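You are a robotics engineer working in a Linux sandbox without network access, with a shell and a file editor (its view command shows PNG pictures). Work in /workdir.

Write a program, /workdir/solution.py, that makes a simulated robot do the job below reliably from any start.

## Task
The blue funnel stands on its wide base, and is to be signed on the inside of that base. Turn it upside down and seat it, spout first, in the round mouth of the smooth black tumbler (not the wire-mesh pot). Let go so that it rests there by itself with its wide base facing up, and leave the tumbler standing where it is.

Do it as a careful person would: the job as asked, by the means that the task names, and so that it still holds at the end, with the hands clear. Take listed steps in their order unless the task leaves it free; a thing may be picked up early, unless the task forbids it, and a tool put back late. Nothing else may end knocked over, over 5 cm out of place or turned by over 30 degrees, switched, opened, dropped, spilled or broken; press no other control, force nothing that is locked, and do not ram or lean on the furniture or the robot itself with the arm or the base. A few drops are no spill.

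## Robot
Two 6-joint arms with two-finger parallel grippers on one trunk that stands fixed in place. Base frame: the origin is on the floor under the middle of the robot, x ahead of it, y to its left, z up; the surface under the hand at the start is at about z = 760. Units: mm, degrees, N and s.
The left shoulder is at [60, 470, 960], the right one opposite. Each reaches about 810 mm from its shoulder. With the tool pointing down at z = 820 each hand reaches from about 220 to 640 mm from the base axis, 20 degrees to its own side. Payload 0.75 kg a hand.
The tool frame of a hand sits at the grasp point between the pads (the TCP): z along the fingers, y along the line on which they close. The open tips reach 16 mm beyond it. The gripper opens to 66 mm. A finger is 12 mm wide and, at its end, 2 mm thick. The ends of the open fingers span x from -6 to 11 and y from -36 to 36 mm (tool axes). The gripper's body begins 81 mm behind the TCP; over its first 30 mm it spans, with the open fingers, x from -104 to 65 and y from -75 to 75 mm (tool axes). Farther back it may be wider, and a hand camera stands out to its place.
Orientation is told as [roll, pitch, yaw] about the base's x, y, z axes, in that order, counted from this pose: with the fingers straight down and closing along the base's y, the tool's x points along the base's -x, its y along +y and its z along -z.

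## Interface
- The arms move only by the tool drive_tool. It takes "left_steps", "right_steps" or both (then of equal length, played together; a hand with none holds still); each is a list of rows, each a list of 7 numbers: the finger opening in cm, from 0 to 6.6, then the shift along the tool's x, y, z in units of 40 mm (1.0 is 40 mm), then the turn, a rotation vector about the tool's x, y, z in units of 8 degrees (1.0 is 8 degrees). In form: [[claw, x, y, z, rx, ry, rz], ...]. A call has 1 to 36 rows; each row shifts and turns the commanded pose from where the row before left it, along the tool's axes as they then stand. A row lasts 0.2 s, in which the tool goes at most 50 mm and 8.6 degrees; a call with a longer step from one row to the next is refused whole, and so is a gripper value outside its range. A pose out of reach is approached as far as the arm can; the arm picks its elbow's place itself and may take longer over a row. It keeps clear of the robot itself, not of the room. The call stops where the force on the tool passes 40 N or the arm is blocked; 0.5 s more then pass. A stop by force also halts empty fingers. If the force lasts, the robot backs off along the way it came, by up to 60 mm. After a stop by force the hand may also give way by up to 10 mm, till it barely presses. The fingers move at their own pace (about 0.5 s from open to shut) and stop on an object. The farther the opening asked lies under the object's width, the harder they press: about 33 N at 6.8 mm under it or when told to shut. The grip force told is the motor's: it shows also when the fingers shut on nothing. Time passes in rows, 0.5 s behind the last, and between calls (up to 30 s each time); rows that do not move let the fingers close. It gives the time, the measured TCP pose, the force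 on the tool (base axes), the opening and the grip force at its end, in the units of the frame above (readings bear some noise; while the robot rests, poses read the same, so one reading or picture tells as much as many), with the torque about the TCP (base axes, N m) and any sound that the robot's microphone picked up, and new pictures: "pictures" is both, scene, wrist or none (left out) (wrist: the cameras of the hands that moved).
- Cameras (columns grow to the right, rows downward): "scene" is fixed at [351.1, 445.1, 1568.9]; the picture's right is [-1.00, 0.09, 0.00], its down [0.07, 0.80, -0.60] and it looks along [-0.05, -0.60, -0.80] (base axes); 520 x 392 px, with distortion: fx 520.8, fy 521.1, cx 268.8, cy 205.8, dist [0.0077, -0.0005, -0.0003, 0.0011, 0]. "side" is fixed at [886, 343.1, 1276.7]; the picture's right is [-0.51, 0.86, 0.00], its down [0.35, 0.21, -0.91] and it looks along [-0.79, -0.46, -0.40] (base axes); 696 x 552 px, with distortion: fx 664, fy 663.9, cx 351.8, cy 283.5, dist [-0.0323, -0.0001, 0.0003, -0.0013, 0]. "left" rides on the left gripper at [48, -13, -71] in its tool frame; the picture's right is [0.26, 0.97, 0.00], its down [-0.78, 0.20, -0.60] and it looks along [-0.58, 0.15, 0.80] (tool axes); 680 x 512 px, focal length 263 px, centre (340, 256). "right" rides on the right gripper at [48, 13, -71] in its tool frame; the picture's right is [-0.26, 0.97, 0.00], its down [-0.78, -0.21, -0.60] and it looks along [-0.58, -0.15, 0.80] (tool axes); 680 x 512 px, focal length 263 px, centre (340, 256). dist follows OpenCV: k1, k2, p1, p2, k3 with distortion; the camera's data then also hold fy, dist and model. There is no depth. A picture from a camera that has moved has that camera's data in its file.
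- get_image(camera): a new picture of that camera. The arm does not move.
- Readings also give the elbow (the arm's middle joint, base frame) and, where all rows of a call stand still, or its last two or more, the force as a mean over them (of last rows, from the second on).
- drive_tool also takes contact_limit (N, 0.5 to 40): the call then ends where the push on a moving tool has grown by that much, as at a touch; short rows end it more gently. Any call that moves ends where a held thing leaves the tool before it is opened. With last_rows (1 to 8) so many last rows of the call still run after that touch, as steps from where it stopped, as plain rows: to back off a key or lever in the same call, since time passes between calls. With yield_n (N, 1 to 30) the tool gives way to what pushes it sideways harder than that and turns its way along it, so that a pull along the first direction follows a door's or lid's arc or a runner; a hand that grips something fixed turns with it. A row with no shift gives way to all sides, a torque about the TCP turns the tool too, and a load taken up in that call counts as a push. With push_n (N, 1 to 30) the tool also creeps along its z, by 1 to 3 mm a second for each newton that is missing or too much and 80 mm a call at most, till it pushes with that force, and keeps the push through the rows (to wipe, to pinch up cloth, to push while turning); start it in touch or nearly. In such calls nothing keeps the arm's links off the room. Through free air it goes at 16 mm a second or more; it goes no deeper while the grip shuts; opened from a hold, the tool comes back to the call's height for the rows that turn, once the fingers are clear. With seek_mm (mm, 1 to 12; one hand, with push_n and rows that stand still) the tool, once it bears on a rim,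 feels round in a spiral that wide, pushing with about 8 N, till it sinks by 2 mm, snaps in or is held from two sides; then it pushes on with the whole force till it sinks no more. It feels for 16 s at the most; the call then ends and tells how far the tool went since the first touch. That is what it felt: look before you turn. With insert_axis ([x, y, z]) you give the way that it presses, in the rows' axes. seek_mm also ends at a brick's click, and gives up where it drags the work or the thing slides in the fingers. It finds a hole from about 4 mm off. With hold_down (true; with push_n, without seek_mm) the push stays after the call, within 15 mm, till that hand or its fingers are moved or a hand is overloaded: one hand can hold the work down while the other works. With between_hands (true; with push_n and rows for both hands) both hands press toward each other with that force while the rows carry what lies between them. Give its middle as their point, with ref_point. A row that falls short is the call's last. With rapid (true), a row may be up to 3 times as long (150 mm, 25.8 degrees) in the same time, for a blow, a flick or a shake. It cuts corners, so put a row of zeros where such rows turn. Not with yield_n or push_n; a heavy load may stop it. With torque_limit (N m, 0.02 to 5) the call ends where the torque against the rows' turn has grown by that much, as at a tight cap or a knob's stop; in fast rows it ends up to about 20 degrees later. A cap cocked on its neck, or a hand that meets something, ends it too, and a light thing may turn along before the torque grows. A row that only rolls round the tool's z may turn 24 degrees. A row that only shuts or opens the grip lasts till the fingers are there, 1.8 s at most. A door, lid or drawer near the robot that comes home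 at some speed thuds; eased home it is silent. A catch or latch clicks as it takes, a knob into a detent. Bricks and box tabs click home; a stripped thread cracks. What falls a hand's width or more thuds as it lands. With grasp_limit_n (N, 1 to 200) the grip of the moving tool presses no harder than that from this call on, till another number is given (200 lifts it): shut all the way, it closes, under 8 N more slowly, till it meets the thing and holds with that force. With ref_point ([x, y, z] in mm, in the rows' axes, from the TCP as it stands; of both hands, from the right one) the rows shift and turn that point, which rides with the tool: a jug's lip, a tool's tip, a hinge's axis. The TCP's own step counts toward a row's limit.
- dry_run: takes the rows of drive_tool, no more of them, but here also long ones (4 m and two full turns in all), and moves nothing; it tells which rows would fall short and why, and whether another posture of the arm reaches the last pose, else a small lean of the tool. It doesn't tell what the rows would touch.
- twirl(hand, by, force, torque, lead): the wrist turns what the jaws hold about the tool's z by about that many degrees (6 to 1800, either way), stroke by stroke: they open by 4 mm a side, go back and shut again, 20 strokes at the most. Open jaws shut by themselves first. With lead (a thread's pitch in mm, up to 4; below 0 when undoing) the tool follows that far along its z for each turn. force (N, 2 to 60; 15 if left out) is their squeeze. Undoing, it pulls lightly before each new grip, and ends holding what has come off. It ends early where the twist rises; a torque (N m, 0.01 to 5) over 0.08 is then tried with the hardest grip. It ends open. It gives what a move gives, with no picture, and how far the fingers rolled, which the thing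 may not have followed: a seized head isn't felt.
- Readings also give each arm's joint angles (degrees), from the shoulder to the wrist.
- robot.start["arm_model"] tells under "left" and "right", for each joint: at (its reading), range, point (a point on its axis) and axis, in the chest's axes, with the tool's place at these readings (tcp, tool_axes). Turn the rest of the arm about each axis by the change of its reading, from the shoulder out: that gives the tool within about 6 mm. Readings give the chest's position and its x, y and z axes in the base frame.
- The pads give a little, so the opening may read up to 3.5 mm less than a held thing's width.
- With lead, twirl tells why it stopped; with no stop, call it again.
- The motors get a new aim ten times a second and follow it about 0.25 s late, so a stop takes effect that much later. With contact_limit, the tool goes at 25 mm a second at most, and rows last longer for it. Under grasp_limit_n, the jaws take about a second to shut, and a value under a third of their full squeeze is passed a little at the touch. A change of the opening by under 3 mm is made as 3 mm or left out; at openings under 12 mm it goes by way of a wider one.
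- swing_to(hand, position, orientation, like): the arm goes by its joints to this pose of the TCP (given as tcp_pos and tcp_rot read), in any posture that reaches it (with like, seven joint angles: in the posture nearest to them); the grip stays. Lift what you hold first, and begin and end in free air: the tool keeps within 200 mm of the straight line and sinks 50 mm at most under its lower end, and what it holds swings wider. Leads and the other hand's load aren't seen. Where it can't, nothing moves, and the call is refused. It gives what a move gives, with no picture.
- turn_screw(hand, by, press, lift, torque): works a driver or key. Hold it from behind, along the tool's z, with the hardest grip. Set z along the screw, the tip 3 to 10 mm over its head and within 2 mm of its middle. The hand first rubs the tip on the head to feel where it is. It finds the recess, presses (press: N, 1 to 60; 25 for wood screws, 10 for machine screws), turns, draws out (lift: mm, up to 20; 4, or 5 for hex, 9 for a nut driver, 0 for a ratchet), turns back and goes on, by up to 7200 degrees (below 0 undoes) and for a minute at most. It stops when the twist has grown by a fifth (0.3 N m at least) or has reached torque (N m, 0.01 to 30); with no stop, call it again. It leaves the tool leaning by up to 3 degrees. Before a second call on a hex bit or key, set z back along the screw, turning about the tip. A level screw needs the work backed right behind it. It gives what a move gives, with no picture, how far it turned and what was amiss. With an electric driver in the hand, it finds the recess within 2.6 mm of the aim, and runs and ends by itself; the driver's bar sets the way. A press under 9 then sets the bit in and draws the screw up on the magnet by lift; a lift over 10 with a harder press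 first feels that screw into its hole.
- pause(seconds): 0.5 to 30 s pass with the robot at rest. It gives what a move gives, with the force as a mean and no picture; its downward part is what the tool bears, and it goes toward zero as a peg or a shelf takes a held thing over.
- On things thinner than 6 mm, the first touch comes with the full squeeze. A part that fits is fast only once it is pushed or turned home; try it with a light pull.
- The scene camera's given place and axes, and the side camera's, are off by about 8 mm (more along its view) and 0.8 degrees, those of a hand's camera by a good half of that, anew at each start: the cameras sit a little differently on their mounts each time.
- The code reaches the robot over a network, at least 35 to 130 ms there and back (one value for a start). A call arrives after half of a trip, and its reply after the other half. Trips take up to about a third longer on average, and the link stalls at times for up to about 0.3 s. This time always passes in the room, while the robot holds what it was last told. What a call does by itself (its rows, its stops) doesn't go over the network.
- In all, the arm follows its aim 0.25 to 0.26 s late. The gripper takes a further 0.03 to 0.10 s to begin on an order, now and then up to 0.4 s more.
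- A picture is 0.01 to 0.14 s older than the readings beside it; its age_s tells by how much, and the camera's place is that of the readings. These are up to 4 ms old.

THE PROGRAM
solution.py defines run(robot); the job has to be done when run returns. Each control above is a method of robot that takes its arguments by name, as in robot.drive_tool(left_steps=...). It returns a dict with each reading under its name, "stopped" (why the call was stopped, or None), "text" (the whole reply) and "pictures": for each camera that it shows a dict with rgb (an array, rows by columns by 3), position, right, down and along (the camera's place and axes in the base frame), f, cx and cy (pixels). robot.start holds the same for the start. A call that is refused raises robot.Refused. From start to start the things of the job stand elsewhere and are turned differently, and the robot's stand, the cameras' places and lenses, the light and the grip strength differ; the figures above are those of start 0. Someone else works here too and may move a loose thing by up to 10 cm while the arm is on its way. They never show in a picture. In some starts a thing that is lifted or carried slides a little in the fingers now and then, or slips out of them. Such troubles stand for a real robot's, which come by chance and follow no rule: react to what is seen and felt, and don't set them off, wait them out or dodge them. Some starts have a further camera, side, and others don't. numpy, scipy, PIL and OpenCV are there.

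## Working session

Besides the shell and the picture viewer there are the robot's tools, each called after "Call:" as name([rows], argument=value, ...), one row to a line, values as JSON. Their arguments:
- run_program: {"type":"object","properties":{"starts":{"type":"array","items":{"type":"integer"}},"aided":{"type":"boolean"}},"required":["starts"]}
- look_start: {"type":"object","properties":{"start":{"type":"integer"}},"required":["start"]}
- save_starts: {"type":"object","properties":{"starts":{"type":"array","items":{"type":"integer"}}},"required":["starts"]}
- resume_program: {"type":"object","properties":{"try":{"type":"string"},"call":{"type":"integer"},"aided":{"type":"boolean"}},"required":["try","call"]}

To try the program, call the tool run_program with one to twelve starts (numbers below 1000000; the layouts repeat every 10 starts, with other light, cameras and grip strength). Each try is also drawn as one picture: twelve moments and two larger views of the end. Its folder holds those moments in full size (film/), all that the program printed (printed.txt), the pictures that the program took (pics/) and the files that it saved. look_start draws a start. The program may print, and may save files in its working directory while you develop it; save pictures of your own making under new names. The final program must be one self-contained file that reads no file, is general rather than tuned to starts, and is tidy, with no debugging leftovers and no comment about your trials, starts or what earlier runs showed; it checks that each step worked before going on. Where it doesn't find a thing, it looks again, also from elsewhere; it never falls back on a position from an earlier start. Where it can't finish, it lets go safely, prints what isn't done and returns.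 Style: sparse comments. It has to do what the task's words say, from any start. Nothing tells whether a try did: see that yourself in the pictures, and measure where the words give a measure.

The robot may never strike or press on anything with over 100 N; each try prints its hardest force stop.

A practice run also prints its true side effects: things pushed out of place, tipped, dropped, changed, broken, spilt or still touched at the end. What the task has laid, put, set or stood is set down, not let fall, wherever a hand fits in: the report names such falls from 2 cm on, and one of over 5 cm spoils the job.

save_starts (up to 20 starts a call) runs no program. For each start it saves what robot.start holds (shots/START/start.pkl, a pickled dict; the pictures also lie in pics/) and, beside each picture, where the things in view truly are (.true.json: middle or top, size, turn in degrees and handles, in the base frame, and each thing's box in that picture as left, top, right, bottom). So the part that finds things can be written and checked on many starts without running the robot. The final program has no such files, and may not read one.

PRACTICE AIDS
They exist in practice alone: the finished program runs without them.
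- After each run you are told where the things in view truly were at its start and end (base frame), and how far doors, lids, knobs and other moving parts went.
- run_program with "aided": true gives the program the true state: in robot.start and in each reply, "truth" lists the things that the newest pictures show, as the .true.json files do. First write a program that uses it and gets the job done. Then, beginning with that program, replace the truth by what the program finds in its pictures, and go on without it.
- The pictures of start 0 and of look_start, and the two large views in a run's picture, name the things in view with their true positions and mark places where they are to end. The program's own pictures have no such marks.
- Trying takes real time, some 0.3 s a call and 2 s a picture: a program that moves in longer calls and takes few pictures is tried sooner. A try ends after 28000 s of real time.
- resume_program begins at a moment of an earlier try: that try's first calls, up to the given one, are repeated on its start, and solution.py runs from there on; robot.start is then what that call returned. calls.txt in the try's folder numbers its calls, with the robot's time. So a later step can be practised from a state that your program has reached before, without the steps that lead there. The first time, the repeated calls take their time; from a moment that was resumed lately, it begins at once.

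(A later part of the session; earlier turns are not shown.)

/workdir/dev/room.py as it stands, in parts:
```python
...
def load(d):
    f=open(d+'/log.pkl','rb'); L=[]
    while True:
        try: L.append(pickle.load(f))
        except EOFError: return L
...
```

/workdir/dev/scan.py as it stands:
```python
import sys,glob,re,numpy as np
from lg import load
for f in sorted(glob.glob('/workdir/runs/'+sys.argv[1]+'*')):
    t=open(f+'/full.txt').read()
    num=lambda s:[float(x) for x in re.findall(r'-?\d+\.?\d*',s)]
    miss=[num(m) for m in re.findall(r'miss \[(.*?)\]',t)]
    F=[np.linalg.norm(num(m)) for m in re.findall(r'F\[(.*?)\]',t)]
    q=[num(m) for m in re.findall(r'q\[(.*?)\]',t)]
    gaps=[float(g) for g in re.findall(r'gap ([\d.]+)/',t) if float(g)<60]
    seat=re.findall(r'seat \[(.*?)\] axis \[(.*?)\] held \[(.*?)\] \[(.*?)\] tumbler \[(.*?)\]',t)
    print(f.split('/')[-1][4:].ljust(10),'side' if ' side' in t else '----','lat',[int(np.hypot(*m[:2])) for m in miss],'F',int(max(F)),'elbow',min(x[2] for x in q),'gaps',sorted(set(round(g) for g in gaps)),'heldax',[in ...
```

```bash
cd /workdir/dev; python room.py '021_*'; python scan.py '021_*' | cut -c1-250; for s in 10011 10033 10055 10066 10077; do grep -o 'found \[[^]]*\]' ../runs/021_start$s/full.txt | tr '\n' ' '; echo; done; cut -c1-170 ../runs/021_start10099/full.txt
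```

```text
021_start10000 [426. -52.] 34mm@#65r[0/6]g66 35mm@#64r[2/2]g66 36mm@#63r[3/3]g4 46mm@#62r[0/4]g4
021_start10011 [ 479. -102.] 44mm@#79r[0/6]g66 44mm@#77r[2/3]g4 44mm@#78r[2/2]g66 45mm@#71r[5/5]g4
021_start10022 [483. -51.] 49mm@#62r[4/4]g2 49mm@#63r[0/3]g2 50mm@#57r[1/4]g2 50mm@#52r[4/5]g2
021_start10033 [ 480. -102.] 38mm@#76r[0/6]g66 38mm@#75r[2/2]g66 38mm@#74r[2/3]g3 45mm@#68r[5/5]g3
021_start10044 [ 434. -250.] 37mm@#64r[2/2]g66 37mm@#65r[0/6]g66 38mm@#63r[3/3]g4 49mm@#62r[3/4]g4
021_start10055 [534. -50.] 26mm@#80r[2/2]g66 26mm@#81r[0/6]g66 26mm@#79r[3/3]g2 37mm@#78r[3/4]g2
021_start10066 [433.   1.] 47mm@#79r[0/6]g66 47mm@#78r[2/2]g66 48mm@#77r[3/3]g4 50mm@#76r[4/4]g4
021_start10077 [431. -60.] 40mm@#73r[0/2]g4 40mm@#68r[5/5]g4 41mm@#79r[0/3]g4 41mm@#78r[4/4]g4
021_start10088 [533. -54.] 43mm@#66r[0/3]g2 43mm@#61r[0/3]g2 44mm@#56r[4/4]g2 44mm@#69r[0/6]g66
021_start10099 [524. -54.] 40mm@#58r[0/3]g2 40mm@#57r[0/3]g2 40mm@#56r[3/3]g2 42mm@#59r[0/2]g66
start10000 side lat [20, 3, 1, 0, 4, 1, 2, 2] F 25 elbow 50.0 gaps [4, 17] heldax [0, 0, 0, 0, 0] end [0.5, 0.3, 0.3] [-0.6, -0.5]
start10011 side lat [16, 6, 4, 1, 4, 2, 21, 5, 3, 1] F 24 elbow 51.0 gaps [4, 17] heldax [6, 7, 7, 7, 7] end [0.2, -0.7, -1.5] [-0.5, 2.3]
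start10022 side lat [4, 5, 0, 0, 22, 8, 1, 1] F 24 elbow 60.0 gaps [2, 17] heldax [2, 3, 2, 3, 3] end [0.7, 0.0, -0.2] [-3.5, 1.0]
start10033 side lat [13, 6, 1, 1, 1, 15, 4, 0, 1] F 23 elbow 47.0 gaps [3, 4, 16, 17] heldax [3, 2, 2, 2, 2] end [0.1, -1.0, -1.9] [2.2, -1.5]
start10044 side lat [12, 6, 1, 0, 24, 2, 2, 3] F 26 elbow 46.0 gaps [4, 17] heldax [2, 1, 1, 1, 1] end [0.2, 0.1, 1.3] [-1.6, -0.2]
start10055 side lat [22, 12, 4, 3, 3, 2, 1, 15, 1, 3, 4] F 25 elbow 55.0 gaps [2, 3, 4, 16] heldax [6, 8, 8, 8, 8] end [-0.9, -0.2, 0.8] [3.2, 0.5]
start10066 side lat [8, 7, 2, 0, 0, 15, 5, 8, 4, 0] F 25 elbow 73.0 gaps [4, 17] heldax [2, 3, 3, 3, 3] end [-0.2, 0.1, -0.5] [0.4, 0.5]
start10077 side lat [11, 5, 2, 1, 1, 16, 0, 2, 3] F 24 elbow 52.0 gaps [4, 17] heldax [0, -1, -1, 0, 0, 0] end [0.4, 0.5, 0.5] [-3.6, -2.7]
start10088 side lat [7, 3, 1, 0, 6, 2, 0, 4] F 23 elbow 53.0 gaps [2, 3, 4, 17] heldax [1, 0, -1, 0, 0, 0] end [1.3, -0.7, -1.3] [-1.4, -1.1]
start10099 side lat [12, 3, 4, 2, 0, 24, 1, 2, 2] F 29 elbow 39.0 gaps [2, 17] heldax [6, 6, 6] end [1.2, -1.1, -2.9] [-2.6, 1.2]
found [459.3 206.  760. ] found [499.9 127.2 760. ] 
found [392.9  70.2 760. ] found [451.8  28.7 760. ] 
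found [522.1 159.8 760. ] found [455.8 111.3 760. ] 
found [326.5 187.8 760. ] found [388.5 196.7 760. ] 
found [453.4 148.8 760. ] found [428.1 240.7 760. ] 
  #1 scene  #2 right  #3 left  #4 side    found [406.5  80.6 760. ] [0. 0. 1.] tab [-0.8 -0.6  0. ] tumbler [539.7 -48.8 760. ]
  #5 t7.7 r n9 p[ 381. -260. 1072.] q[33.  6. 81.  0. 95. 33.] F[-1. -0. -8.] gap 66.1/0.1  
  #6 t10.1 l n9 p[406.  78. 966.] q[48. 35. 56.  0. 89.  0.] F[-18.  19.  -7.] gap 66.1/0.0  
  #7 left  #8 left    miss [ -5.8  11.3 109.6] [-2.3  0.3 -0.6]
  #9 t12.7 l n7 p[420.  79. 918.] q[48. 38. 60. -2. 81.  0.] F[ 3. -3.  7.] gap 66.1/0.0  
  #10 left    miss [ 2.7 -2.6 59.6] [-1.   0.9  0.3]
  #11 t14.6 l n5 p[419.  79. 886.] q[48. 40. 62. -3. 78.  1.] F[ 4. -3.  6.] gap 66.1/0.0  
  #12 left    miss [ 2.9 -2.8 28. ] [-0.2 -1.3 -0. ]
  #13 t16.3 l n4 p[414.  80. 856.] q[49. 40. 68. -3. 71.  2.] F[ 6. -4.  5.] gap 66.1/0.0  
  #14 left    miss [-2.6  0.4 -1.3] [0.2 0.  1. ]
  #15 t18.8 l n8 p[416.  78. 859.] q[49. 40. 67. -3. 72.  1.] F[ 2. -4.  7.] gap 66.1/0.1  
  #16 left    miss [0.2 0.6 1. ] [ 0.2  0.4 -1. ]
  #17 t20.4 l n2 p[415.  78. 857.] q[49. 41. 67. -3. 71.  1.] F[  7. -11.   8.] gap 16.7/30.0  
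  #18 left  #19 t23.1 l n9 p[415.  80. 988.] q[49. 39. 45. -3. 98. -1.] F[ -4.   4. -10.] gap 16.7/30.2  
  #20 left  #21 t27.8 l n17 p[405. 136. 995.] q[ 21.  22. 115. 106.  76. -72.] F[3. 0. 5.] gap 16.7/29.9  
  #22 left  #23 t31.0 r n12 p[ 404.  -32. 1104.] q[38. 16. 78. 53. 56. 19.] F[-13. -11.  -4.] gap 66.1/0.1  
  #24 left  #25 right  #26 right    miss [-23.    7.1 105.1] [ 0.4  2.5 -1.6]
  #27 t32.9 r n3 p[ 426.  -25. 1111.] q[36. 22. 68. 52. 63. 20.] F[-17. -11.  -7.] gap 66.1/0.0  
  #28 t34.9 r n7 p[ 424.   19. 1080.] q[41. 28. 64. 51. 58. 22.] F[-14. -15.  -5.] gap 66.1/0.0  
  #29 right    miss [ 1.5 -0.4 48.6] [ 0.2 -1.  -1.2]
  #30 t36.6 r n4 p[ 422.   41. 1064.] q[43. 31. 62. 50. 55. 22.] F[-15. -15.  -3.] gap 66.1/0.1  
  #31 right    miss [-2.7 -0.7 21.2] [0.2 1.3 2.2]
  #32 t38.2 r n4 p[ 426.   59. 1053.] q[44. 35. 56. 49. 56. 26.] F[-18. -17.  -6.] gap 66.1/0.1  
  #33 right    miss [ 2.7 -1.3 -0.1] [-0.6  0.1 -1. ]
  #34 t39.9 r n2 p[ 426.   59. 1052.] q[44. 35. 56. 49. 56. 26.] F[ 0. -2.  3.] gap 2.3/30.3  
  #35 right  #36 t41.4 l n2 p[403. 136. 993.] q[ 21.  22. 116. 106.  76. -71.] F[-2.  2.  3.] gap 65.5/0.0  
  #37 t43.2 l n6 p[406. 202. 980.] q[ 11.  22. 120.  98.  84. -72.] F[14. -5. -8.] gap 65.5/0.0  
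  #38 t47.4 l n18 p[ 380.  262. 1081.] q[33.  4. 81.  0. 95. 33.] F[-13.   9. -10.] gap 65.5/0.1  
  #39 right  #40 t49.1 r n4 p[ 425.   59. 1097.] q[44. 36. 47. 45. 62. 33.] F[-20. -20.  -9.] gap 2.3/30.0  
  #41 right  #42 t56.0 r n30 p[ 528.  -98. 1039.] q[  30.   40.   39.   26.   83. -138.] F[-24. -14.  -7.] gap 2.3/30.6  
  #43 right  #44 t60.3 l n11 p[ 444.   82. 1061.] q[45. 13. 81.  2. 49. -3.] F[-10.  10.  -3.] gap 65.5/0.0  
    reckon [ -1.7  -3.2 123.6] axis [  0.2   0.7 -57.3]
  #45 right  #46 scene  #47 left  #48 side    seat [  8.9   3.1 123.7] axis [  0.4  -0.3 -57.3] held [  0.6 -46.3  15.7] [ 6.5 51.2 85.6] tumbler [524.3 -54.3 760. ]
  #49 t65.1 r n10 p[ 522. -101.  949.] q[  30.   39.   58.   28.   69. -145.] F[26. 13.  2.] gap 2.3/29.9  
    reckon [ 4.8 -2.  32.3] axis [ -1.5  -1.1 -57.3]
  #50 right  #51 scene  #52 left  #53 side    seat [ 1.7  0.5 32.4] axis [ -1.3  -1.3 -57.3] held [  0.4 -48.1  17.1] [ 6.6 52.1 85.1] tumbler [526.2 -54.  760. ]
  #54 t67.7 r n4 p[ 519. -101.  926.] q[  30.   38.   65.   30.   62. -149.] F[23. 13. -1.] gap 2.3/30.2  
    reckon [-0.1 -2.2  9.9] axis [  0.3  -0.  -57.3]
  #55 t69.0 r n3 p[ 520. -100.  925.] q[  30.   38.   65.   30.   61. -150.] F[18. 10.  1.] gap 2.3/29.8  
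    reckon [ 1.8 -1.4  9.6] axis [  1.    0.4 -57.3]
  #56 t70.2 r n3 p[518. -98. 925.] q[  30.   38.   65.   30.   61. -150.] F[9. 5. 2.] gap 2.3/30.5  
    reckon [-0.8  1.2  9.7] axis [  0.8   0.5 -57.3]
  #57 t71.4 r n3 p[518. -98. 925.] q[  30.   38.   65.   31.   61. -150.] F[-4. -2.  2.] gap 2.3/30.2  
    reckon [-1.3  1.3  9.5] axis [  0.7   0.5 -57.3]
  #58 t72.7 r n3 p[517. -99. 917.] q[  30.   39.   65.   30.   62. -150.] F[-18. -10.  -1.] gap 2.3/30.1  
    reckon [-1.6 -0.3  0.5] axis [ -0.2  -0.1 -57.3]
  #59 t75.4 r n2 p[ 516. -100.  917.] q[  30.   39.   65.   30.   62. -150.] F[-10.  -5.  -3.] gap 66.1/0.0  
  #60 t77.2 r n6 p[ 516. -136.  956.] q[  27.   34.   66.   30.   69. -150.] F[15.  8. -3.] gap 66.1/0.1  
  #61 t83.7 r n29 p[ 380. -259. 1069.] q[33.  6. 81.  0. 95. 33.] F[ 1.  0. -7.] gap 66.1/0.0  
  #62 t86.7 l n12 p[ 384.  258. 1070.] q[33.  6. 80.  0. 95. 32.] F[ 2. -2. -6.] gap 65.5/0.2  
  #63 t87.9 r n3 p[ 381. -259. 1071.] q[33.  6. 81.  0. 95. 33.] F[ 3.  3. -6.] gap 66.1/0.0  
  #64 t91.0 l n12 p[ 420.   92. 1037.] q[ 46.   5. 102.   4.  25.  -6.] F[ 2. -2.  8.] gap 65.5/0.0  
  #65 scene  #66 right  #67 left  #68 side    seat [ 1.2 -1.1 -2.9] axis [ -2.6   1.2 -57.2] held [  0.4 -48.1  17.1] [ 6.6 52.1 85.1] tumbler [520.4 -54.3 760. ]
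  #69 left  #70 t95.5 l n13 p[ 378.  260. 1081.] q[33.  4. 81.  0. 95. 33.] F[-14.   8. -10.] gap 65.5/0.0  
The funnel rests in the tumbler.
```

```bash
cd /workdir/dev; cat vis.py arm.py job.py | grep -v '# dev$' > ../solution.py; cd ..; python -m py_compile solution.py && echo ok; awk 'length>120{print FILENAME": "FNR": "length}' solution.py; wc solution.py; grep -n 'print\|DEBUG\|open(\|pickle\|truth' solution.py; python -m pyflakes solution.py 2>&1 | head; python - <<'EOF'
import ast,re,collections
src=open('/workdir/solution.py').read(); t=ast.parse(src)
names=set()
for n in ast.walk(t):
    if isinstance(n,(ast.FunctionDef,ast.ClassDef)): names.add(n.name)
    if isinstance(n,ast.Attribute) and isinstance(n.ctx,ast.Store): names.add(n.attr)
    if isinstance(n,ast.Name) and isinstance(n.ctx,ast.Store): names.add(n.id)
for n in sorted(names):
    if len(re.findall(r'\b'+n+r'\b',src))<2: print('unused',n)
loads=collections.Counter(n.attr for n in ast.walk(t) if isinstance(n,ast.Attribute) and isinstance(n.ctx,ast.Load))
for n in {n.attr for n in ast.walk(t) if isinstance(n,ast.Attribute) and isinstance(n.ctx,ast.Store)}:
    if not loads[n]: print('attr never read',n)
for f in ast.walk(t):
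    if isinstance(f,ast.FunctionDef):
        st={n.id for n in ast.walk(f) if isinstance(n,ast.Name) and isinstance(n.ctx,ast.Store)}|{a.arg for a in f.args.args}
        ld={n.id for n in ast.walk(f) if isinstance(n,ast.Name) and isinstance(n.ctx,ast.Load)}
        u=st-ld-{'_','self'}
        if u: print(f.name,u)
EOF
sed -n '/^class Job/,$p' solution.py | sed -n '60,135p'
```

```text
ok
 1143  6756 52919 solution.py
1118:            print("Trouble:", trouble)
1133:                print("The funnel rests in the tumbler.")
1139:        print("Not done: the funnel was not seen to rest in the tumbler.")
python3.13: No module named pyflakes
            raise Trouble("the funnel is not to be seen" if colour == "blue" else "the tumbler is not to be seen")
        return body

    def follow(self, view, guesses, reaches=(40, 90, 200)):
        """Fits the funnel in a hand's view, near one of the poses in which it is expected."""
        start, best = view.error, (0.0,)
        for guess, reach in itertools.product(guesses, reaches):
            funnel, view.error = copy.copy(guess), start
            if reach:
                aim_view(view, funnel, reach)
            fit([view], [funnel], (24, 16, 10, 6, 4, 3, 2) if reach else (10, 6, 4, 3, 2))
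            best = max(best, (support(view, funnel), funnel, view.error), key=lambda found: found[0])
            if best[0] > 0.58:
                break
        if not best[0]:
            raise Trouble(f"the {view.name} hand's camera does not show the funnel where it should be")
        _, self.funnel, view.error = best
        self.keep([view])

    def track(self, hand, drift):
        """Sees the funnel anew from a hand, where it should lie within drift of its last place. Gives the view."""
        view, before = self.view(hand), self.funnel
        self.follow(view, [before])
        if norm(self.funnel.p - before.p) > drift:
            raise Trouble("the funnel has moved")
        return view

    def is_gripping(self):
        return RIM_WIDTHS[0] < self.rig.gap(self.holder) < SPOUT_WIDTHS[1]

    def check_hold(self):
        """Makes sure that the funnel is still in the hand, and sees how it sits there."""
        if not self.is_gripping():
            raise Trouble("the funnel is no longer in the fingers")
        view = self.view(self.holder)
        view.screen = {"blue": self.tumbler}
        p, R = view.corrected(*view.tool)
        pivots = [R @ turn([0, a * DEG, 0]) for a in (0, 20, -20, 40, -40, 65, -65)]
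        guesses = [make_funnel(p + S @ self.held[0], S @ self.held[1]) for S in pivots]
        self.follow(view.pinned(), guesses, (0, 25, 70))
        return view

    def reckon(self):
        """Moves the held funnel along with the hand's readings."""
        if not self.is_gripping():
            raise Trouble("the funnel is no longer in the fingers")
        (p, R), error = self.rig.pose(self.holder), self.errors[self.holder]
        p, R = self.tools[self.holder] = p + error[:3], turn(error[3:]) @ R
        self.funnel = make_funnel(p + R @ self.held[0], R @ self.held[1])

    def look_at_seat(self):
        """Fits funnel and tumbler in each view, then in all together. False unless some view bears out both."""
        views = [self.check_hold()] if self.holder else []
        views += [self.view(name) for name in self.rig.cameras if name != self.holder]
        bodies, edges = [make_funnel(self.funnel.p, self.funnel.axis), make_tumbler(self.tumbler.p)], {}
        for j, view in enumerate(views):
            funnel, tumbler = pair = [copy.copy(body) for body in bodies]
            view.screen = {"blue": tumbler, "dark": funnel}
            if view.name != self.holder:
                aim_view(view, funnel, 50 if view.tool else 25)
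                fit([view], [funnel], (24, 16, 10, 6, 4, 3, 2) if view.tool else (10, 6, 4, 3, 2))
            slide_body(view, tumbler, 30 if view.tool else 15)
            fit([view], pair, (12, 8, 5, 3, 2))
            edges.update({(i, j): view.edges(body, 2) for i, body in enumerate(pair) if support(view, body)})
        if not any((0, j) in edges and (1, j) in edges for j in range(len(views))):
            return False
        fit(views, bodies, (100, 30, 10, 4, 2, 2), edges)
        self.funnel, self.tumbler = bodies
        self.keep([view for j, view in enumerate(views) if (0, j) in edges])
        return True

    def off_seat(self):
        return self.funnel.p - self.tumbler.p - SEAT * UP

    def is_seated(self):
        off = self.off_seat()
```

Call:
run_program(starts=[20100,20211,20322,20433,20544,20655,20766,20877,20988,21099,21204,21309])

```text
start 20100: the program ran to its end; ended at 90 s after 75 calls; force stops 0; side effects: none; picture: runs/022_start20100/film.png
truly, at the start (base frame, mm): funnel middle [421.0, 122.0, 822.0], turned -78.0 degrees; black tumbler middle [430.0, -50.0, 823.0], turned 90.0 degrees
truly, at the end (base frame, mm): funnel middle [422.0, -49.0, 863.0], turned -175.0 degrees; black tumbler middle [430.0, -50.0, 823.0], turned 90.0 degrees; stapler arm middle [585.0, -279.0, 801.0], turned to -0.0 degrees (shut 0.0, open 9.0); spare slat middle [555.0, 270.0, 762.0], turned 91.0 degrees; stapler middle [585.0, -280.0, 776.0], turned 98.0 degrees; scrap board middle [615.0, 270.0, 766.0], turned 88.0 degrees; glue nozzle cap middle [675.0, -430.0, 896.0], turned -110.0 degrees; binder clip handle middle [662.0, -189.0, 779.0], turned to -0.0 degrees (shut 0.0, open 42.0); binder clip middle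 [664.0, -189.0, 767.0], turned 110.0 degrees; bamboo skewer middle [674.0, 259.0, 761.0], turned 90.0 degrees; white glue bottle middle [675.0, -430.0, 823.0], turned -110.0 degrees; bamboo skewer middle [689.0, 241.0, 761.0], turned 89.0 degrees; binder clip handle middle [705.0, -218.0, 779.0], turned to -0.0 degrees (shut 0.0, open 42.0)
truly, parts that move: stapler arm turns from 0 (shut) to 9 (open) degrees: -0 at the start, -0 to -0 on the way, -0 at the end; binder clip handle turns from 0 (shut) to 42 (open) degrees: -0 at the start, -0 to -0 on the way, -0 at the end; binder clip handle turns from 0 (shut) to 42 (open) degrees: -0 at the start, -0 to -0 on the way, -0 at the end; binder clip handle turns from 0 (shut) to 42 (open) degrees: -0 at the start, -0 to -0 on the way, -0 at the end; left glasses arm turns from 0 (shut) to 72 (open) degrees: 0 at the start, 0 to 0 on the way, 0 at the end
The funnel rests in the tumbler.

start 20211: the program ran to its end; ended at 95 s after 86 calls; force stops 0; side effects: none; picture: runs/022_start20211/film.png
truly, at the start (base frame, mm): funnel middle [471.0, 205.0, 822.0], turned -75.0 degrees; black tumbler middle [480.0, -100.0, 823.0], turned 90.0 degrees; spare slat middle [605.0, 220.0, 762.0], turned 91.0 degrees; pencil middle [440.0, 460.0, 764.0], turned 110.0 degrees
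truly, at the end (base frame, mm): funnel middle [469.0, -99.0, 863.0], turned -177.0 degrees; black tumbler middle [480.0, -100.0, 823.0], turned 90.0 degrees; pencil middle [440.0, 460.0, 764.0], turned 110.0 degrees; stapler arm middle [635.0, -329.0, 801.0], turned to -0.0 degrees (shut 0.0, open 9.0); spare slat middle [605.0, 220.0, 762.0], turned 91.0 degrees; stapler middle [635.0, -330.0, 776.0], turned 98.0 degrees; marker pen middle [511.0, 495.0, 769.0], turned -76.0 degrees; scrap board middle [665.0, 220.0, 766.0], turned 88.0 degrees; marker cap middle [499.0, 544.0, 769.0], turned -76.0 degrees
truly, parts that move: stapler arm turns from 0 (shut) to 9 (open) degrees: -0 at the start, -0 to -0 on the way, -0 at the end; binder clip handle turns from 0 (shut) to 42 (open) degrees: -0 at the start, -0 to -0 on the way, -0 at the end; binder clip handle turns from 0 (shut) to 42 (open) degrees: -0 at the start, -0 to -0 on the way, -0 at the end; binder clip handle turns from 0 (shut) to 42 (open) degrees: -0 at the start, -0 to -0 on the way, -0 at the end; left glasses arm turns from 0 (shut) to 72 (open) degrees: 0 at the start, 0 to 0 on the way, 0 at the end
Trouble: the funnel has moved
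The funnel rests in the tumbler.

start 20322: the program ran to its end; ended at 87 s after 85 calls; force stops 0; side effects: none; picture: runs/022_start20322/film.png
truly, at the start (base frame, mm): funnel middle [473.0, 220.0, 822.0], turned 114.0 degrees; black tumbler middle [480.0, -50.0, 823.0], turned 90.0 degrees
truly, at the end (base frame, mm): funnel middle [491.0, -48.0, 864.0], turned 13.0 degrees; black tumbler middle [480.0, -50.0, 823.0], turned 90.0 degrees; stapler arm middle [635.0, -279.0, 801.0], turned to -0.0 degrees (shut 0.0, open 9.0); spare slat middle [605.0, 270.0, 762.0], turned 91.0 degrees; stapler middle [635.0, -280.0, 776.0], turned 98.0 degrees; pencil middle [440.0, 510.0, 764.0], turned 110.0 degrees; scrap board middle [665.0, 270.0, 766.0], turned 88.0 degrees; glue nozzle cap middle [725.0, -430.0, 896.0], turned -110.0 degrees; marker pen middle [511.0, 545.0, 769.0], turned -76.0 degrees
truly, parts that move: stapler arm turns from 0 (shut) to 9 (open) degrees: -0 at the start, -0 to -0 on the way, -0 at the end; binder clip handle turns from 0 (shut) to 42 (open) degrees: -0 at the start, -0 to -0 on the way, -0 at the end; binder clip handle turns from 0 (shut) to 42 (open) degrees: -0 at the start, -0 to -0 on the way, -0 at the end; binder clip handle turns from 0 (shut) to 42 (open) degrees: -0 at the start, -0 to -0 on the way, -0 at the end; left glasses arm turns from 0 (shut) to 72 (open) degrees: 0 at the start, 0 to 0 on the way, 0 at the end
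The funnel rests in the tumbler.

start 20433: the program ran to its end; ended at 113 s after 92 calls; force stops 0; side effects: none; picture: runs/022_start20433/film.png
truly, at the start (base frame, mm): funnel middle [402.0, 79.0, 822.0], turned 13.0 degrees; black tumbler middle [480.0, -100.0, 823.0], turned 90.0 degrees
truly, at the end (base frame, mm): funnel middle [476.0, -92.0, 863.0], turned 112.0 degrees; black tumbler middle [480.0, -100.0, 823.0], turned 90.0 degrees; pencil middle [440.0, 460.0, 764.0], turned 110.0 degrees; stapler arm middle [635.0, -328.0, 801.0], turned to -0.0 degrees (shut 0.0, open 9.0); spare slat middle [605.0, 220.0, 762.0], turned 91.0 degrees; stapler middle [635.0, -330.0, 776.0], turned 98.0 degrees; marker pen middle [511.0, 495.0, 769.0], turned -76.0 degrees; scrap board middle [665.0, 220.0, 766.0], turned 88.0 degrees; marker cap middle [499.0, 544.0, 769.0], turned -76.0 degrees
truly, parts that move: stapler arm turns from 0 (shut) to 9 (open) degrees: -0 at the start, -0 to -0 on the way, -0 at the end; binder clip handle turns from 0 (shut) to 42 (open) degrees: -0 at the start, -0 to -0 on the way, -0 at the end; binder clip handle turns from 0 (shut) to 42 (open) degrees: -0 at the start, -0 to -0 on the way, -0 at the end; binder clip handle turns from 0 (shut) to 42 (open) degrees: -0 at the start, -0 to -0 on the way, -0 at the end; left glasses arm turns from 0 (shut) to 72 (open) degrees: 0 at the start, 0 to 0 on the way, 0 at the end
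Trouble: the funnel has moved
The funnel rests in the tumbler.

start 20544: the program ran to its end; ended at 98 s after 87 calls; force stops 0; side effects: none; picture: runs/022_start20544/film.png
truly, at the start (base frame, mm): funnel middle [366.0, 76.0, 822.0], turned -165.0 degrees; black tumbler middle [430.0, -250.0, 823.0], turned 90.0 degrees; pencil middle [390.0, 310.0, 764.0], turned 110.0 degrees; spare slat middle [555.0, 70.0, 762.0], turned 91.0 degrees; stapler arm middle [585.0, -479.0, 801.0], turned to -0.0 degrees (shut 0.0, open 9.0); marker pen middle [461.0, 345.0, 769.0], turned -76.0 degrees
truly, at the end (base frame, mm): funnel middle [437.0, -259.0, 863.0], turned -61.0 degrees; black tumbler middle [430.0, -250.0, 823.0], turned 91.0 degrees; pencil middle [390.0, 310.0, 764.0], turned 110.0 degrees; marker pen middle [461.0, 345.0, 769.0], turned -76.0 degrees; marker cap middle [449.0, 394.0, 769.0], turned -76.0 degrees; sanding block middle [580.0, 330.0, 775.0], turned 105.0 degrees; spare slat middle [555.0, 70.0, 762.0], turned 91.0 degrees; stapler arm middle [585.0, -479.0, 801.0], turned to -0.0 degrees (shut 0.0, open 9.0); stapler middle [585.0, -480.0, 776.0], turned 98.0 degrees; scrap board middle [615.0, 70.0, 766.0], turned 88.0 degrees; binder clip handle middle [662.0, -389.0, 779.0], turned to -0.0 degrees (shut 0.0, open 42.0); binder clip middle [664.0, -389.0, 767.0], turned 110.0 degrees
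truly, parts that move: stapler arm turns from 0 (shut) to 9 (open) degrees: -0 at the start, -0 to -0 on the way, -0 at the end; binder clip handle turns from 0 (shut) to 42 (open) degrees: -0 at the start, -0 to -0 on the way, -0 at the end; binder clip handle turns from 0 (shut) to 42 (open) degrees: -0 at the start, -0 to -0 on the way, -0 at the end; binder clip handle turns from 0 (shut) to 42 (open) degrees: -0 at the start, -0 to -0 on the way, -0 at the end; left glasses arm turns from 0 (shut) to 72 (open) degrees: 0 at the start, 0 to 0 on the way, 0 at the end
Trouble: the funnel has moved
The funnel rests in the tumbler.

start 20655: the program ran to its end; ended at 99 s after 84 calls; force stops 0; side effects: none; picture: runs/022_start20655/film.png
truly, at the start (base frame, mm): funnel middle [520.0, 189.0, 822.0], turned 71.0 degrees; black tumbler middle [530.0, -50.0, 823.0], turned 90.0 degrees
truly, at the end (base frame, mm): funnel middle [535.0, -41.0, 863.0], turned 64.0 degrees; black tumbler middle [530.0, -50.0, 823.0], turned 90.0 degrees; stapler arm middle [685.0, -279.0, 801.0], turned to -0.0 degrees (shut 0.0, open 9.0); pencil middle [490.0, 510.0, 764.0], turned 110.0 degrees; spare slat middle [655.0, 270.0, 762.0], turned 91.0 degrees; stapler middle [685.0, -280.0, 776.0], turned 98.0 degrees
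truly, parts that move: stapler arm turns from 0 (shut) to 9 (open) degrees: -0 at the start, -0 to -0 on the way, -0 at the end; binder clip handle turns from 0 (shut) to 42 (open) degrees: -0 at the start, -0 to -0 on the way, -0 at the end; binder clip handle turns from 0 (shut) to 42 (open) degrees: -0 at the start, -0 to -0 on the way, -0 at the end; left glasses arm turns from 0 (shut) to 72 (open) degrees: 0 at the start, 0 to 0 on the way, 0 at the end
The funnel rests in the tumbler.

start 20766: the program ran to its end; ended at 88 s after 84 calls; force stops 0; side effects: none; picture: runs/022_start20766/film.png
truly, at the start (base frame, mm): funnel middle [329.0, 170.0, 822.0], turned -122.0 degrees; black tumbler middle [430.0, 0.0, 823.0], turned 90.0 degrees; spare slat middle [555.0, 320.0, 762.0], turned 91.0 degrees; scrap board middle [615.0, 320.0, 766.0], turned 88.0 degrees; stapler arm middle [585.0, -229.0, 801.0], turned to -0.0 degrees (shut 0.0, open 9.0)
truly, at the end (base frame, mm): funnel middle [419.0, 0.0, 863.0], turned 175.0 degrees; black tumbler middle [430.0, 0.0, 823.0], turned 90.0 degrees; stapler arm middle [585.0, -229.0, 801.0], turned to -0.0 degrees (shut 0.0, open 9.0); glue nozzle cap middle [675.0, -380.0, 896.0], turned -110.0 degrees; stapler middle [585.0, -230.0, 776.0], turned 98.0 degrees; spare slat middle [555.0, 320.0, 762.0], turned 91.0 degrees; scrap board middle [615.0, 320.0, 766.0], turned 88.0 degrees; white glue bottle middle [675.0, -380.0, 823.0], turned -110.0 degrees; bone folder middle [555.0, -465.0, 763.0], turned 96.0 degrees; glue stick cap middle [635.0, -500.0, 842.0], turned -70.0 degrees; binder clip handle middle [662.0, -139.0, 779.0], turned to -0.0 degrees (shut 0.0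, open 42.0); pencil middle [390.0, 560.0, 764.0], turned 110.0 degrees; eraser middle [690.0, -280.0, 766.0], turned 120.0 degrees; bamboo skewer middle [674.0, 309.0, 761.0], turned 90.0 degrees; glue stick middle [635.0, -500.0, 804.0], turned -70.0 degrees; bamboo skewer middle [689.0, 291.0, 761.0], turned 89.0 degrees
truly, parts that move: stapler arm turns from 0 (shut) to 9 (open) degrees: -0 at the start, -0 to -0 on the way, -0 at the end; binder clip handle turns from 0 (shut) to 42 (open) degrees: -0 at the start, -0 to -0 on the way, -0 at the end; binder clip handle turns from 0 (shut) to 42 (open) degrees: -0 at the start, -0 to -0 on the way, -0 at the end; binder clip handle turns from 0 (shut) to 42 (open) degrees: -0 at the start, -0 to -0 on the way, -0 at the end; left glasses arm turns from 0 (shut) to 72 (open) degrees: 0 at the start, 0 to 0 on the way, 0 at the end
The funnel rests in the tumbler.

start 20877: the program ran to its end; ended at 99 s after 88 calls; force stops 0; side effects: none; picture: runs/022_start20877/film.png
truly, at the start (base frame, mm): funnel middle [456.0, 152.0, 822.0], turned 104.0 degrees; black tumbler middle [430.0, -50.0, 823.0], turned 90.0 degrees; spare slat middle [555.0, 270.0, 762.0], turned 91.0 degrees; scrap board middle [615.0, 270.0, 766.0], turned 88.0 degrees
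truly, at the end (base frame, mm): funnel middle [436.0, -43.0, 863.0], turned 38.0 degrees; black tumbler middle [430.0, -50.0, 823.0], turned 90.0 degrees; stapler arm middle [585.0, -278.0, 801.0], turned to -0.0 degrees (shut 0.0, open 9.0); spare slat middle [555.0, 270.0, 762.0], turned 91.0 degrees; stapler middle [585.0, -280.0, 776.0], turned 98.0 degrees; glue nozzle cap middle [675.0, -430.0, 896.0], turned -110.0 degrees; scrap board middle [615.0, 270.0, 766.0], turned 88.0 degrees; pencil middle [390.0, 510.0, 764.0], turned 110.0 degrees; binder clip handle middle [662.0, -189.0, 779.0], turned to -0.0 degrees (shut 0.0, open 42.0); marker pen middle [461.0, 545.0, 769.0], turned -76.0 degrees; binder clip middle [664.0, -188.0, 767.0], turned 110.0 degrees; white glue bottle middle [675.0, -430.0, 823.0], turned -110.0 degrees; bamboo skewer middle [674.0, 260.0, 761.0], turned 90.0 degrees; binder clip handle middle [705.0, -218.0, 779.0], turned to -0.0 degrees (shut 0.0, open 42.0); eraser middle [690.0, -330.0, 766.0], turned 120.0 degrees; bamboo skewer middle [689.0, 241.0, 761.0], turned 89.0 degrees
truly, parts that move: stapler arm turns from 0 (shut) to 9 (open) degrees: -0 at the start, -0 to -0 on the way, -0 at the end; binder clip handle turns from 0 (shut) to 42 (open) degrees: -0 at the start, -0 to -0 on the way, -0 at the end; binder clip handle turns from 0 (shut) to 42 (open) degrees: -0 at the start, -0 to -0 on the way, -0 at the end; binder clip handle turns from 0 (shut) to 42 (open) degrees: -0 at the start, -0 to -0 on the way, -0 at the end; left glasses arm turns from 0 (shut) to 72 (open) degrees: 0 at the start, 0 to 0 on the way, 0 at the end
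Trouble: the funnel has moved
The funnel rests in the tumbler.

start 20988: the program ran to its end; ended at 95 s after 75 calls; force stops 0; side effects: none; picture: runs/022_start20988/film.png
truly, at the start (base frame, mm): funnel middle [505.0, 210.0, 822.0], turned -97.0 degrees; black tumbler middle [530.0, -50.0, 823.0], turned 90.0 degrees
truly, at the end (base frame, mm): funnel middle [537.0, -52.0, 863.0], turned -31.0 degrees; black tumbler middle [530.0, -50.0, 823.0], turned 90.0 degrees; stapler arm middle [685.0, -279.0, 801.0], turned to -0.0 degrees (shut 0.0, open 9.0); pencil middle [490.0, 510.0, 764.0], turned 110.0 degrees; spare slat middle [655.0, 270.0, 762.0], turned 91.0 degrees; stapler middle [685.0, -280.0, 776.0], turned 98.0 degrees
truly, parts that move: stapler arm turns from 0 (shut) to 9 (open) degrees: -0 at the start, -0 to -0 on the way, -0 at the end; binder clip handle turns from 0 (shut) to 42 (open) degrees: -0 at the start, -0 to -0 on the way, -0 at the end; left glasses arm turns from 0 (shut) to 72 (open) degrees: 0 at the start, 0 to 0 on the way, 0 at the end
The funnel rests in the tumbler.

start 21099: the program ran to its end; ended at 87 s after 70 calls; force stops 0; side effects: none; picture: runs/022_start21099/film.png
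truly, at the start (base frame, mm): funnel middle [416.0, 91.0, 822.0], turned 85.0 degrees; black tumbler middle [530.0, -50.0, 823.0], turned 90.0 degrees
truly, at the end (base frame, mm): funnel middle [533.0, -42.0, 863.0], turned 61.0 degrees; black tumbler middle [530.0, -50.0, 823.0], turned 90.0 degrees; stapler arm middle [685.0, -279.0, 801.0], turned to -0.0 degrees (shut 0.0, open 9.0); pencil middle [490.0, 510.0, 764.0], turned 110.0 degrees; spare slat middle [655.0, 270.0, 762.0], turned 91.0 degrees; stapler middle [685.0, -280.0, 776.0], turned 98.0 degrees
truly, parts that move: stapler arm turns from 0 (shut) to 9 (open) degrees: -0 at the start, -0 to -0 on the way, -0 at the end; binder clip handle turns from 0 (shut) to 42 (open) degrees: -0 at the start, -0 to -0 on the way, -0 at the end; binder clip handle turns from 0 (shut) to 42 (open) degrees: -0 at the start, -0 to -0 on the way, -0 at the end; binder clip handle turns from 0 (shut) to 42 (open) degrees: -0 at the start, -0 to -0 on the way, -0 at the end; left glasses arm turns from 0 (shut) to 72 (open) degrees: 0 at the start, 0 to 0 on the way, 0 at the end
The funnel rests in the tumbler.

start 21204: the program ran to its end; ended at 86 s after 75 calls; force stops 0; side effects: none; picture: runs/022_start21204/film.png
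truly, at the start (base frame, mm): funnel middle [366.0, 76.0, 822.0], turned -165.0 degrees; black tumbler middle [430.0, -250.0, 823.0], turned 90.0 degrees; spare slat middle [555.0, 70.0, 762.0], turned 91.0 degrees; pencil middle [390.0, 310.0, 764.0], turned 110.0 degrees; stapler arm middle [585.0, -479.0, 801.0], turned to -0.0 degrees (shut 0.0, open 9.0)
truly, at the end (base frame, mm): funnel middle [428.0, -255.0, 863.0], turned -69.0 degrees; black tumbler middle [427.0, -249.0, 823.0], turned 90.0 degrees; pencil middle [390.0, 310.0, 764.0], turned 110.0 degrees; marker pen middle [461.0, 345.0, 769.0], turned -76.0 degrees; marker cap middle [449.0, 394.0, 769.0], turned -76.0 degrees; sanding block middle [580.0, 330.0, 775.0], turned 105.0 degrees; spare slat middle [555.0, 70.0, 762.0], turned 91.0 degrees; stapler arm middle [585.0, -479.0, 801.0], turned to -0.0 degrees (shut 0.0, open 9.0); scrap board middle [615.0, 70.0, 766.0], turned 88.0 degrees; stapler middle [585.0, -480.0, 776.0], turned 98.0 degrees; binder clip handle middle [662.0, -389.0, 779.0], turned to -0.0 degrees (shut 0.0, open 42.0)
truly, parts that move: stapler arm turns from 0 (shut) to 9 (open) degrees: -0 at the start, -0 to -0 on the way, -0 at the end; binder clip handle turns from 0 (shut) to 42 (open) degrees: -0 at the start, -0 to -0 on the way, -0 at the end; binder clip handle turns from 0 (shut) to 42 (open) degrees: -0 at the start, -0 to -0 on the way, -0 at the end; binder clip handle turns from 0 (shut) to 42 (open) degrees: -0 at the start, -0 to -0 on the way, -0 at the end; left glasses arm turns from 0 (shut) to 72 (open) degrees: 0 at the start, 0 to 0 on the way, 0 at the end
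The funnel rests in the tumbler.

start 21309: the program ran to its end; ended at 102 s after 86 calls; force stops 0; side effects: none; picture: runs/022_start21309/film.png
truly, at the start (base frame, mm): funnel middle [416.0, 91.0, 822.0], turned 85.0 degrees; black tumbler middle [530.0, -50.0, 823.0], turned 90.0 degrees
truly, at the end (base frame, mm): funnel middle [535.0, -41.0, 863.0], turned 47.0 degrees; black tumbler middle [530.0, -50.0, 823.0], turned 90.0 degrees; stapler arm middle [685.0, -279.0, 801.0], turned to -0.0 degrees (shut 0.0, open 9.0); pencil middle [490.0, 510.0, 764.0], turned 110.0 degrees; spare slat middle [655.0, 270.0, 762.0], turned 91.0 degrees; stapler middle [685.0, -280.0, 776.0], turned 98.0 degrees
truly, parts that move: stapler arm turns from 0 (shut) to 9 (open) degrees: -0 at the start, -0 to -0 on the way, -0 at the end; binder clip handle turns from 0 (shut) to 42 (open) degrees: -0 at the start, -0 to -0 on the way, -0 at the end; binder clip handle turns from 0 (shut) to 42 (open) degrees: -0 at the start, -0 to -0 on the way, -0 at the end; binder clip handle turns from 0 (shut) to 42 (open) degrees: -0 at the start, -0 to -0 on the way, -0 at the end; left glasses arm turns from 0 (shut) to 72 (open) degrees: 0 at the start, 0 to 0 on the way, 0 at the end
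Trouble: the funnel has moved
The funnel rests in the tumbler.
```

View /workdir/runs/022_start21204/film.png

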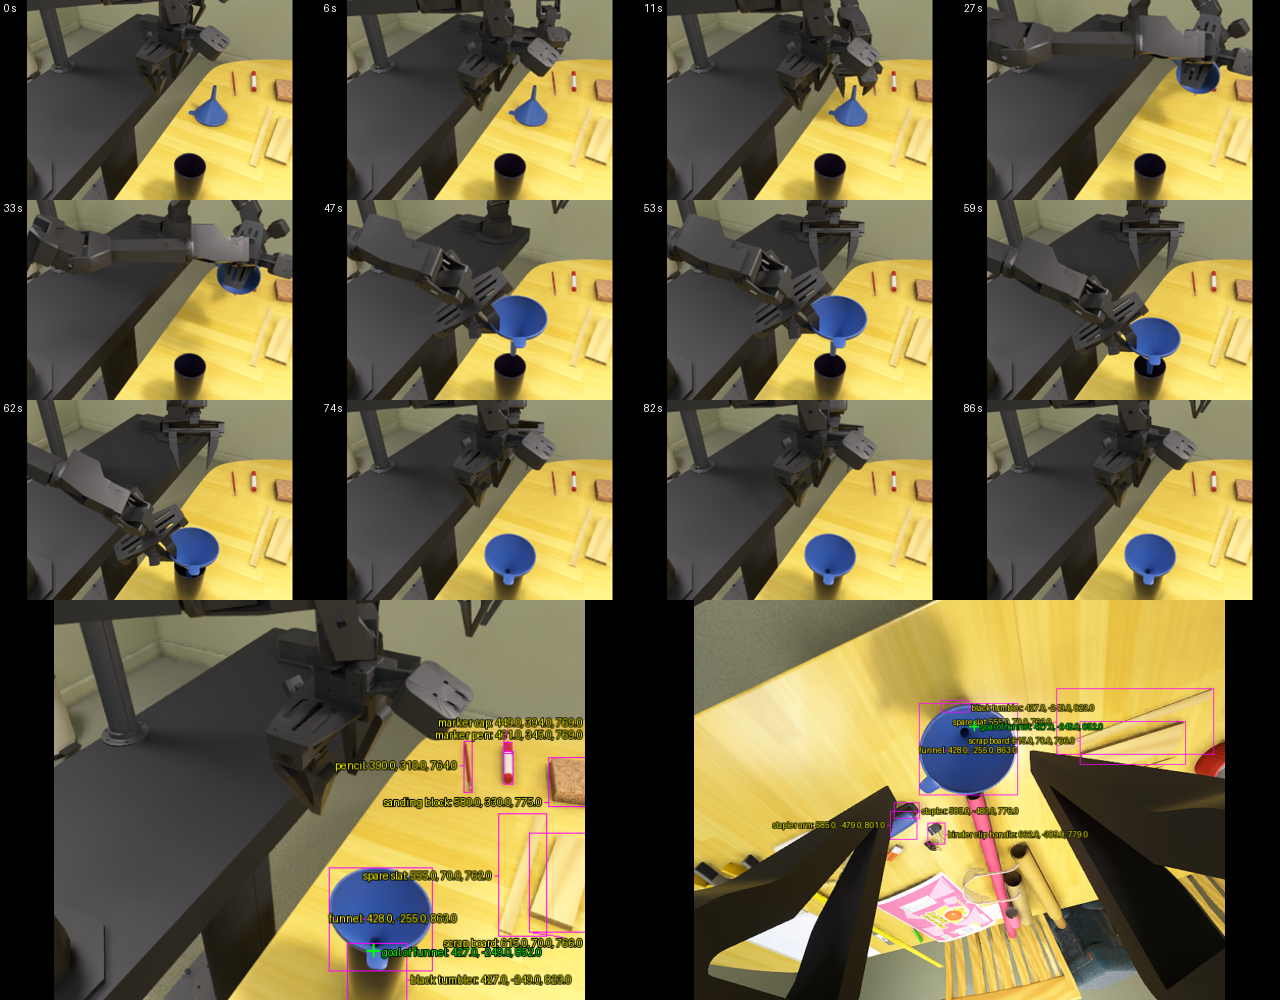

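View /workdir/runs/022_start20433/film.png

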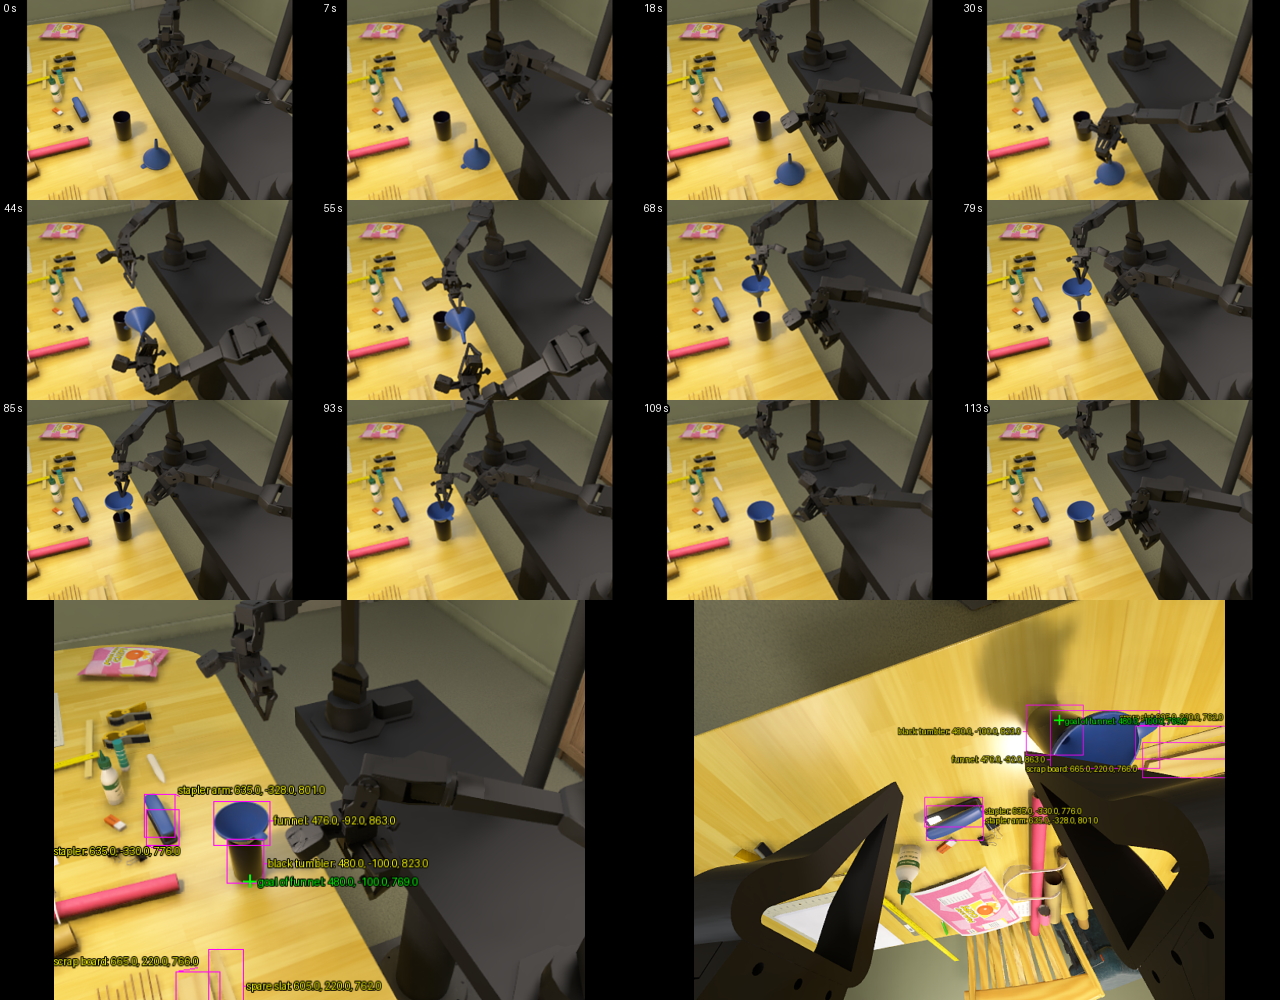

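```bash
cd /workdir/runs/022_start21204; ls . film; tail -32 calls.txt | cut -c1-200; ls pics/*.png | tail -24
```

```text
.:
calls.txt
film
film.png
pics
printed.txt
solution.py

film:
00_0s.png
01_6s.png
02_11s.png
03_27s.png
04_33s.png
05_47s.png
06_53s.png
07_59s.png
08_62s.png
09_74s.png
10_82s.png
11_86s.png
44 53.4 s get_image
45 53.5 s get_image
46 53.6 s get_image
47 56.5 s drive_tool
48 56.5 s get_image
49 56.7 s get_image
50 56.8 s get_image
51 56.9 s get_image
52 58.7 s drive_tool
53 58.8 s get_image
54 59.0 s get_image
55 59.1 s get_image
56 59.2 s get_image
57 61.3 s drive_tool
58 61.4 s get_image
59 61.5 s get_image
60 61.6 s get_image
61 61.8 s get_image
62 63.8 s drive_tool
63 65.0 s drive_tool
64 66.3 s drive_tool
65 68.3 s drive_tool
66 74.1 s drive_tool
67 77.5 s drive_tool
68 78.6 s drive_tool
69 81.8 s drive_tool
70 81.9 s get_image
71 82.0 s get_image
72 82.1 s get_image
73 82.3 s get_image
74 82.9 s get_image
75 86.3 s drive_tool
pics/043_right.png
pics/045_right.png
pics/048_right.png
pics/050_right.png
pics/051_scene.png
pics/052_left.png
pics/053_side.png
pics/055_right.png
pics/056_scene.png
pics/057_left.png
pics/058_side.png
pics/060_right.png
pics/061_scene.png
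pics/062_left.png
pics/063_side.png
pics/065_right.png
pics/066_scene.png
pics/067_left.png
pics/068_side.png
pics/080_scene.png
pics/081_right.png
pics/082_left.png
pics/083_side.png
pics/084_left.png
```

```bash
cd /workdir/runs/022_start21204; python - <<'EOF'
import json,cv2,numpy as np,glob
for cam in ('side','scene'):
    fs=sorted(glob.glob(f'pics/*_{cam}.png')); j=json.load(open(fs[0][:-4]+'.json'))
    j=j if 'position' in j else next(v for v in j.values() if isinstance(v,dict) and 'position' in v)
    d=np.array([430,-250,785.])-j['position']; z=d@j['along']; u=int(j['cx']+j['f']*(d@j['right'])/z); v=int(j['cy']+j['f']*(d@j['down'])/z)
    r=int(j['f']*50/z); ims=[cv2.imread(f,0).astype(np.float32) for f in fs]
    print(cam,'mm/px',round(z/j['f'],2),(u,v),ims[0].shape)
    for f,im in zip(fs,ims):
        row=im[min(v,im.shape[0]-3)-2:min(v,im.shape[0]-3)+2,max(0,u-r-8):u+r+8].mean(0); g=np.diff(row)
        def sub(k): a,b,c=g[k-1:k+2]; return k+0.5*(a-c)/(a-2*b+c)
        print('  ',f,round(sub(int(np.argmin(g[1:-1]))+1),2),round(sub(int(np.argmax(g[1:-1]))+1),2))
EOF
cd /workdir; cmp solution.py runs/022_start21204/solution.py && echo same
```

```text
side mm/px 1.63 (213, 400) (552, 696)
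   pics/000_side.png 15.01 56.58
   pics/004_side.png 15.01 56.54
   pics/053_side.png 15.02 56.51
   pics/058_side.png 15.02 56.52
   pics/063_side.png 15.01 56.52
   pics/068_side.png 15.0 56.52
   pics/083_side.png 16.72 58.04
scene mm/px 1.31 (311, 376) (392, 520)
   pics/000_scene.png 26.34 72.0
   pics/001_scene.png 26.27 72.25
   pics/051_scene.png 26.24 72.37
   pics/056_scene.png 26.25 72.26
   pics/061_scene.png 26.3 72.54
   pics/066_scene.png 26.24 72.42
   pics/080_scene.png 24.6 69.87
same
```

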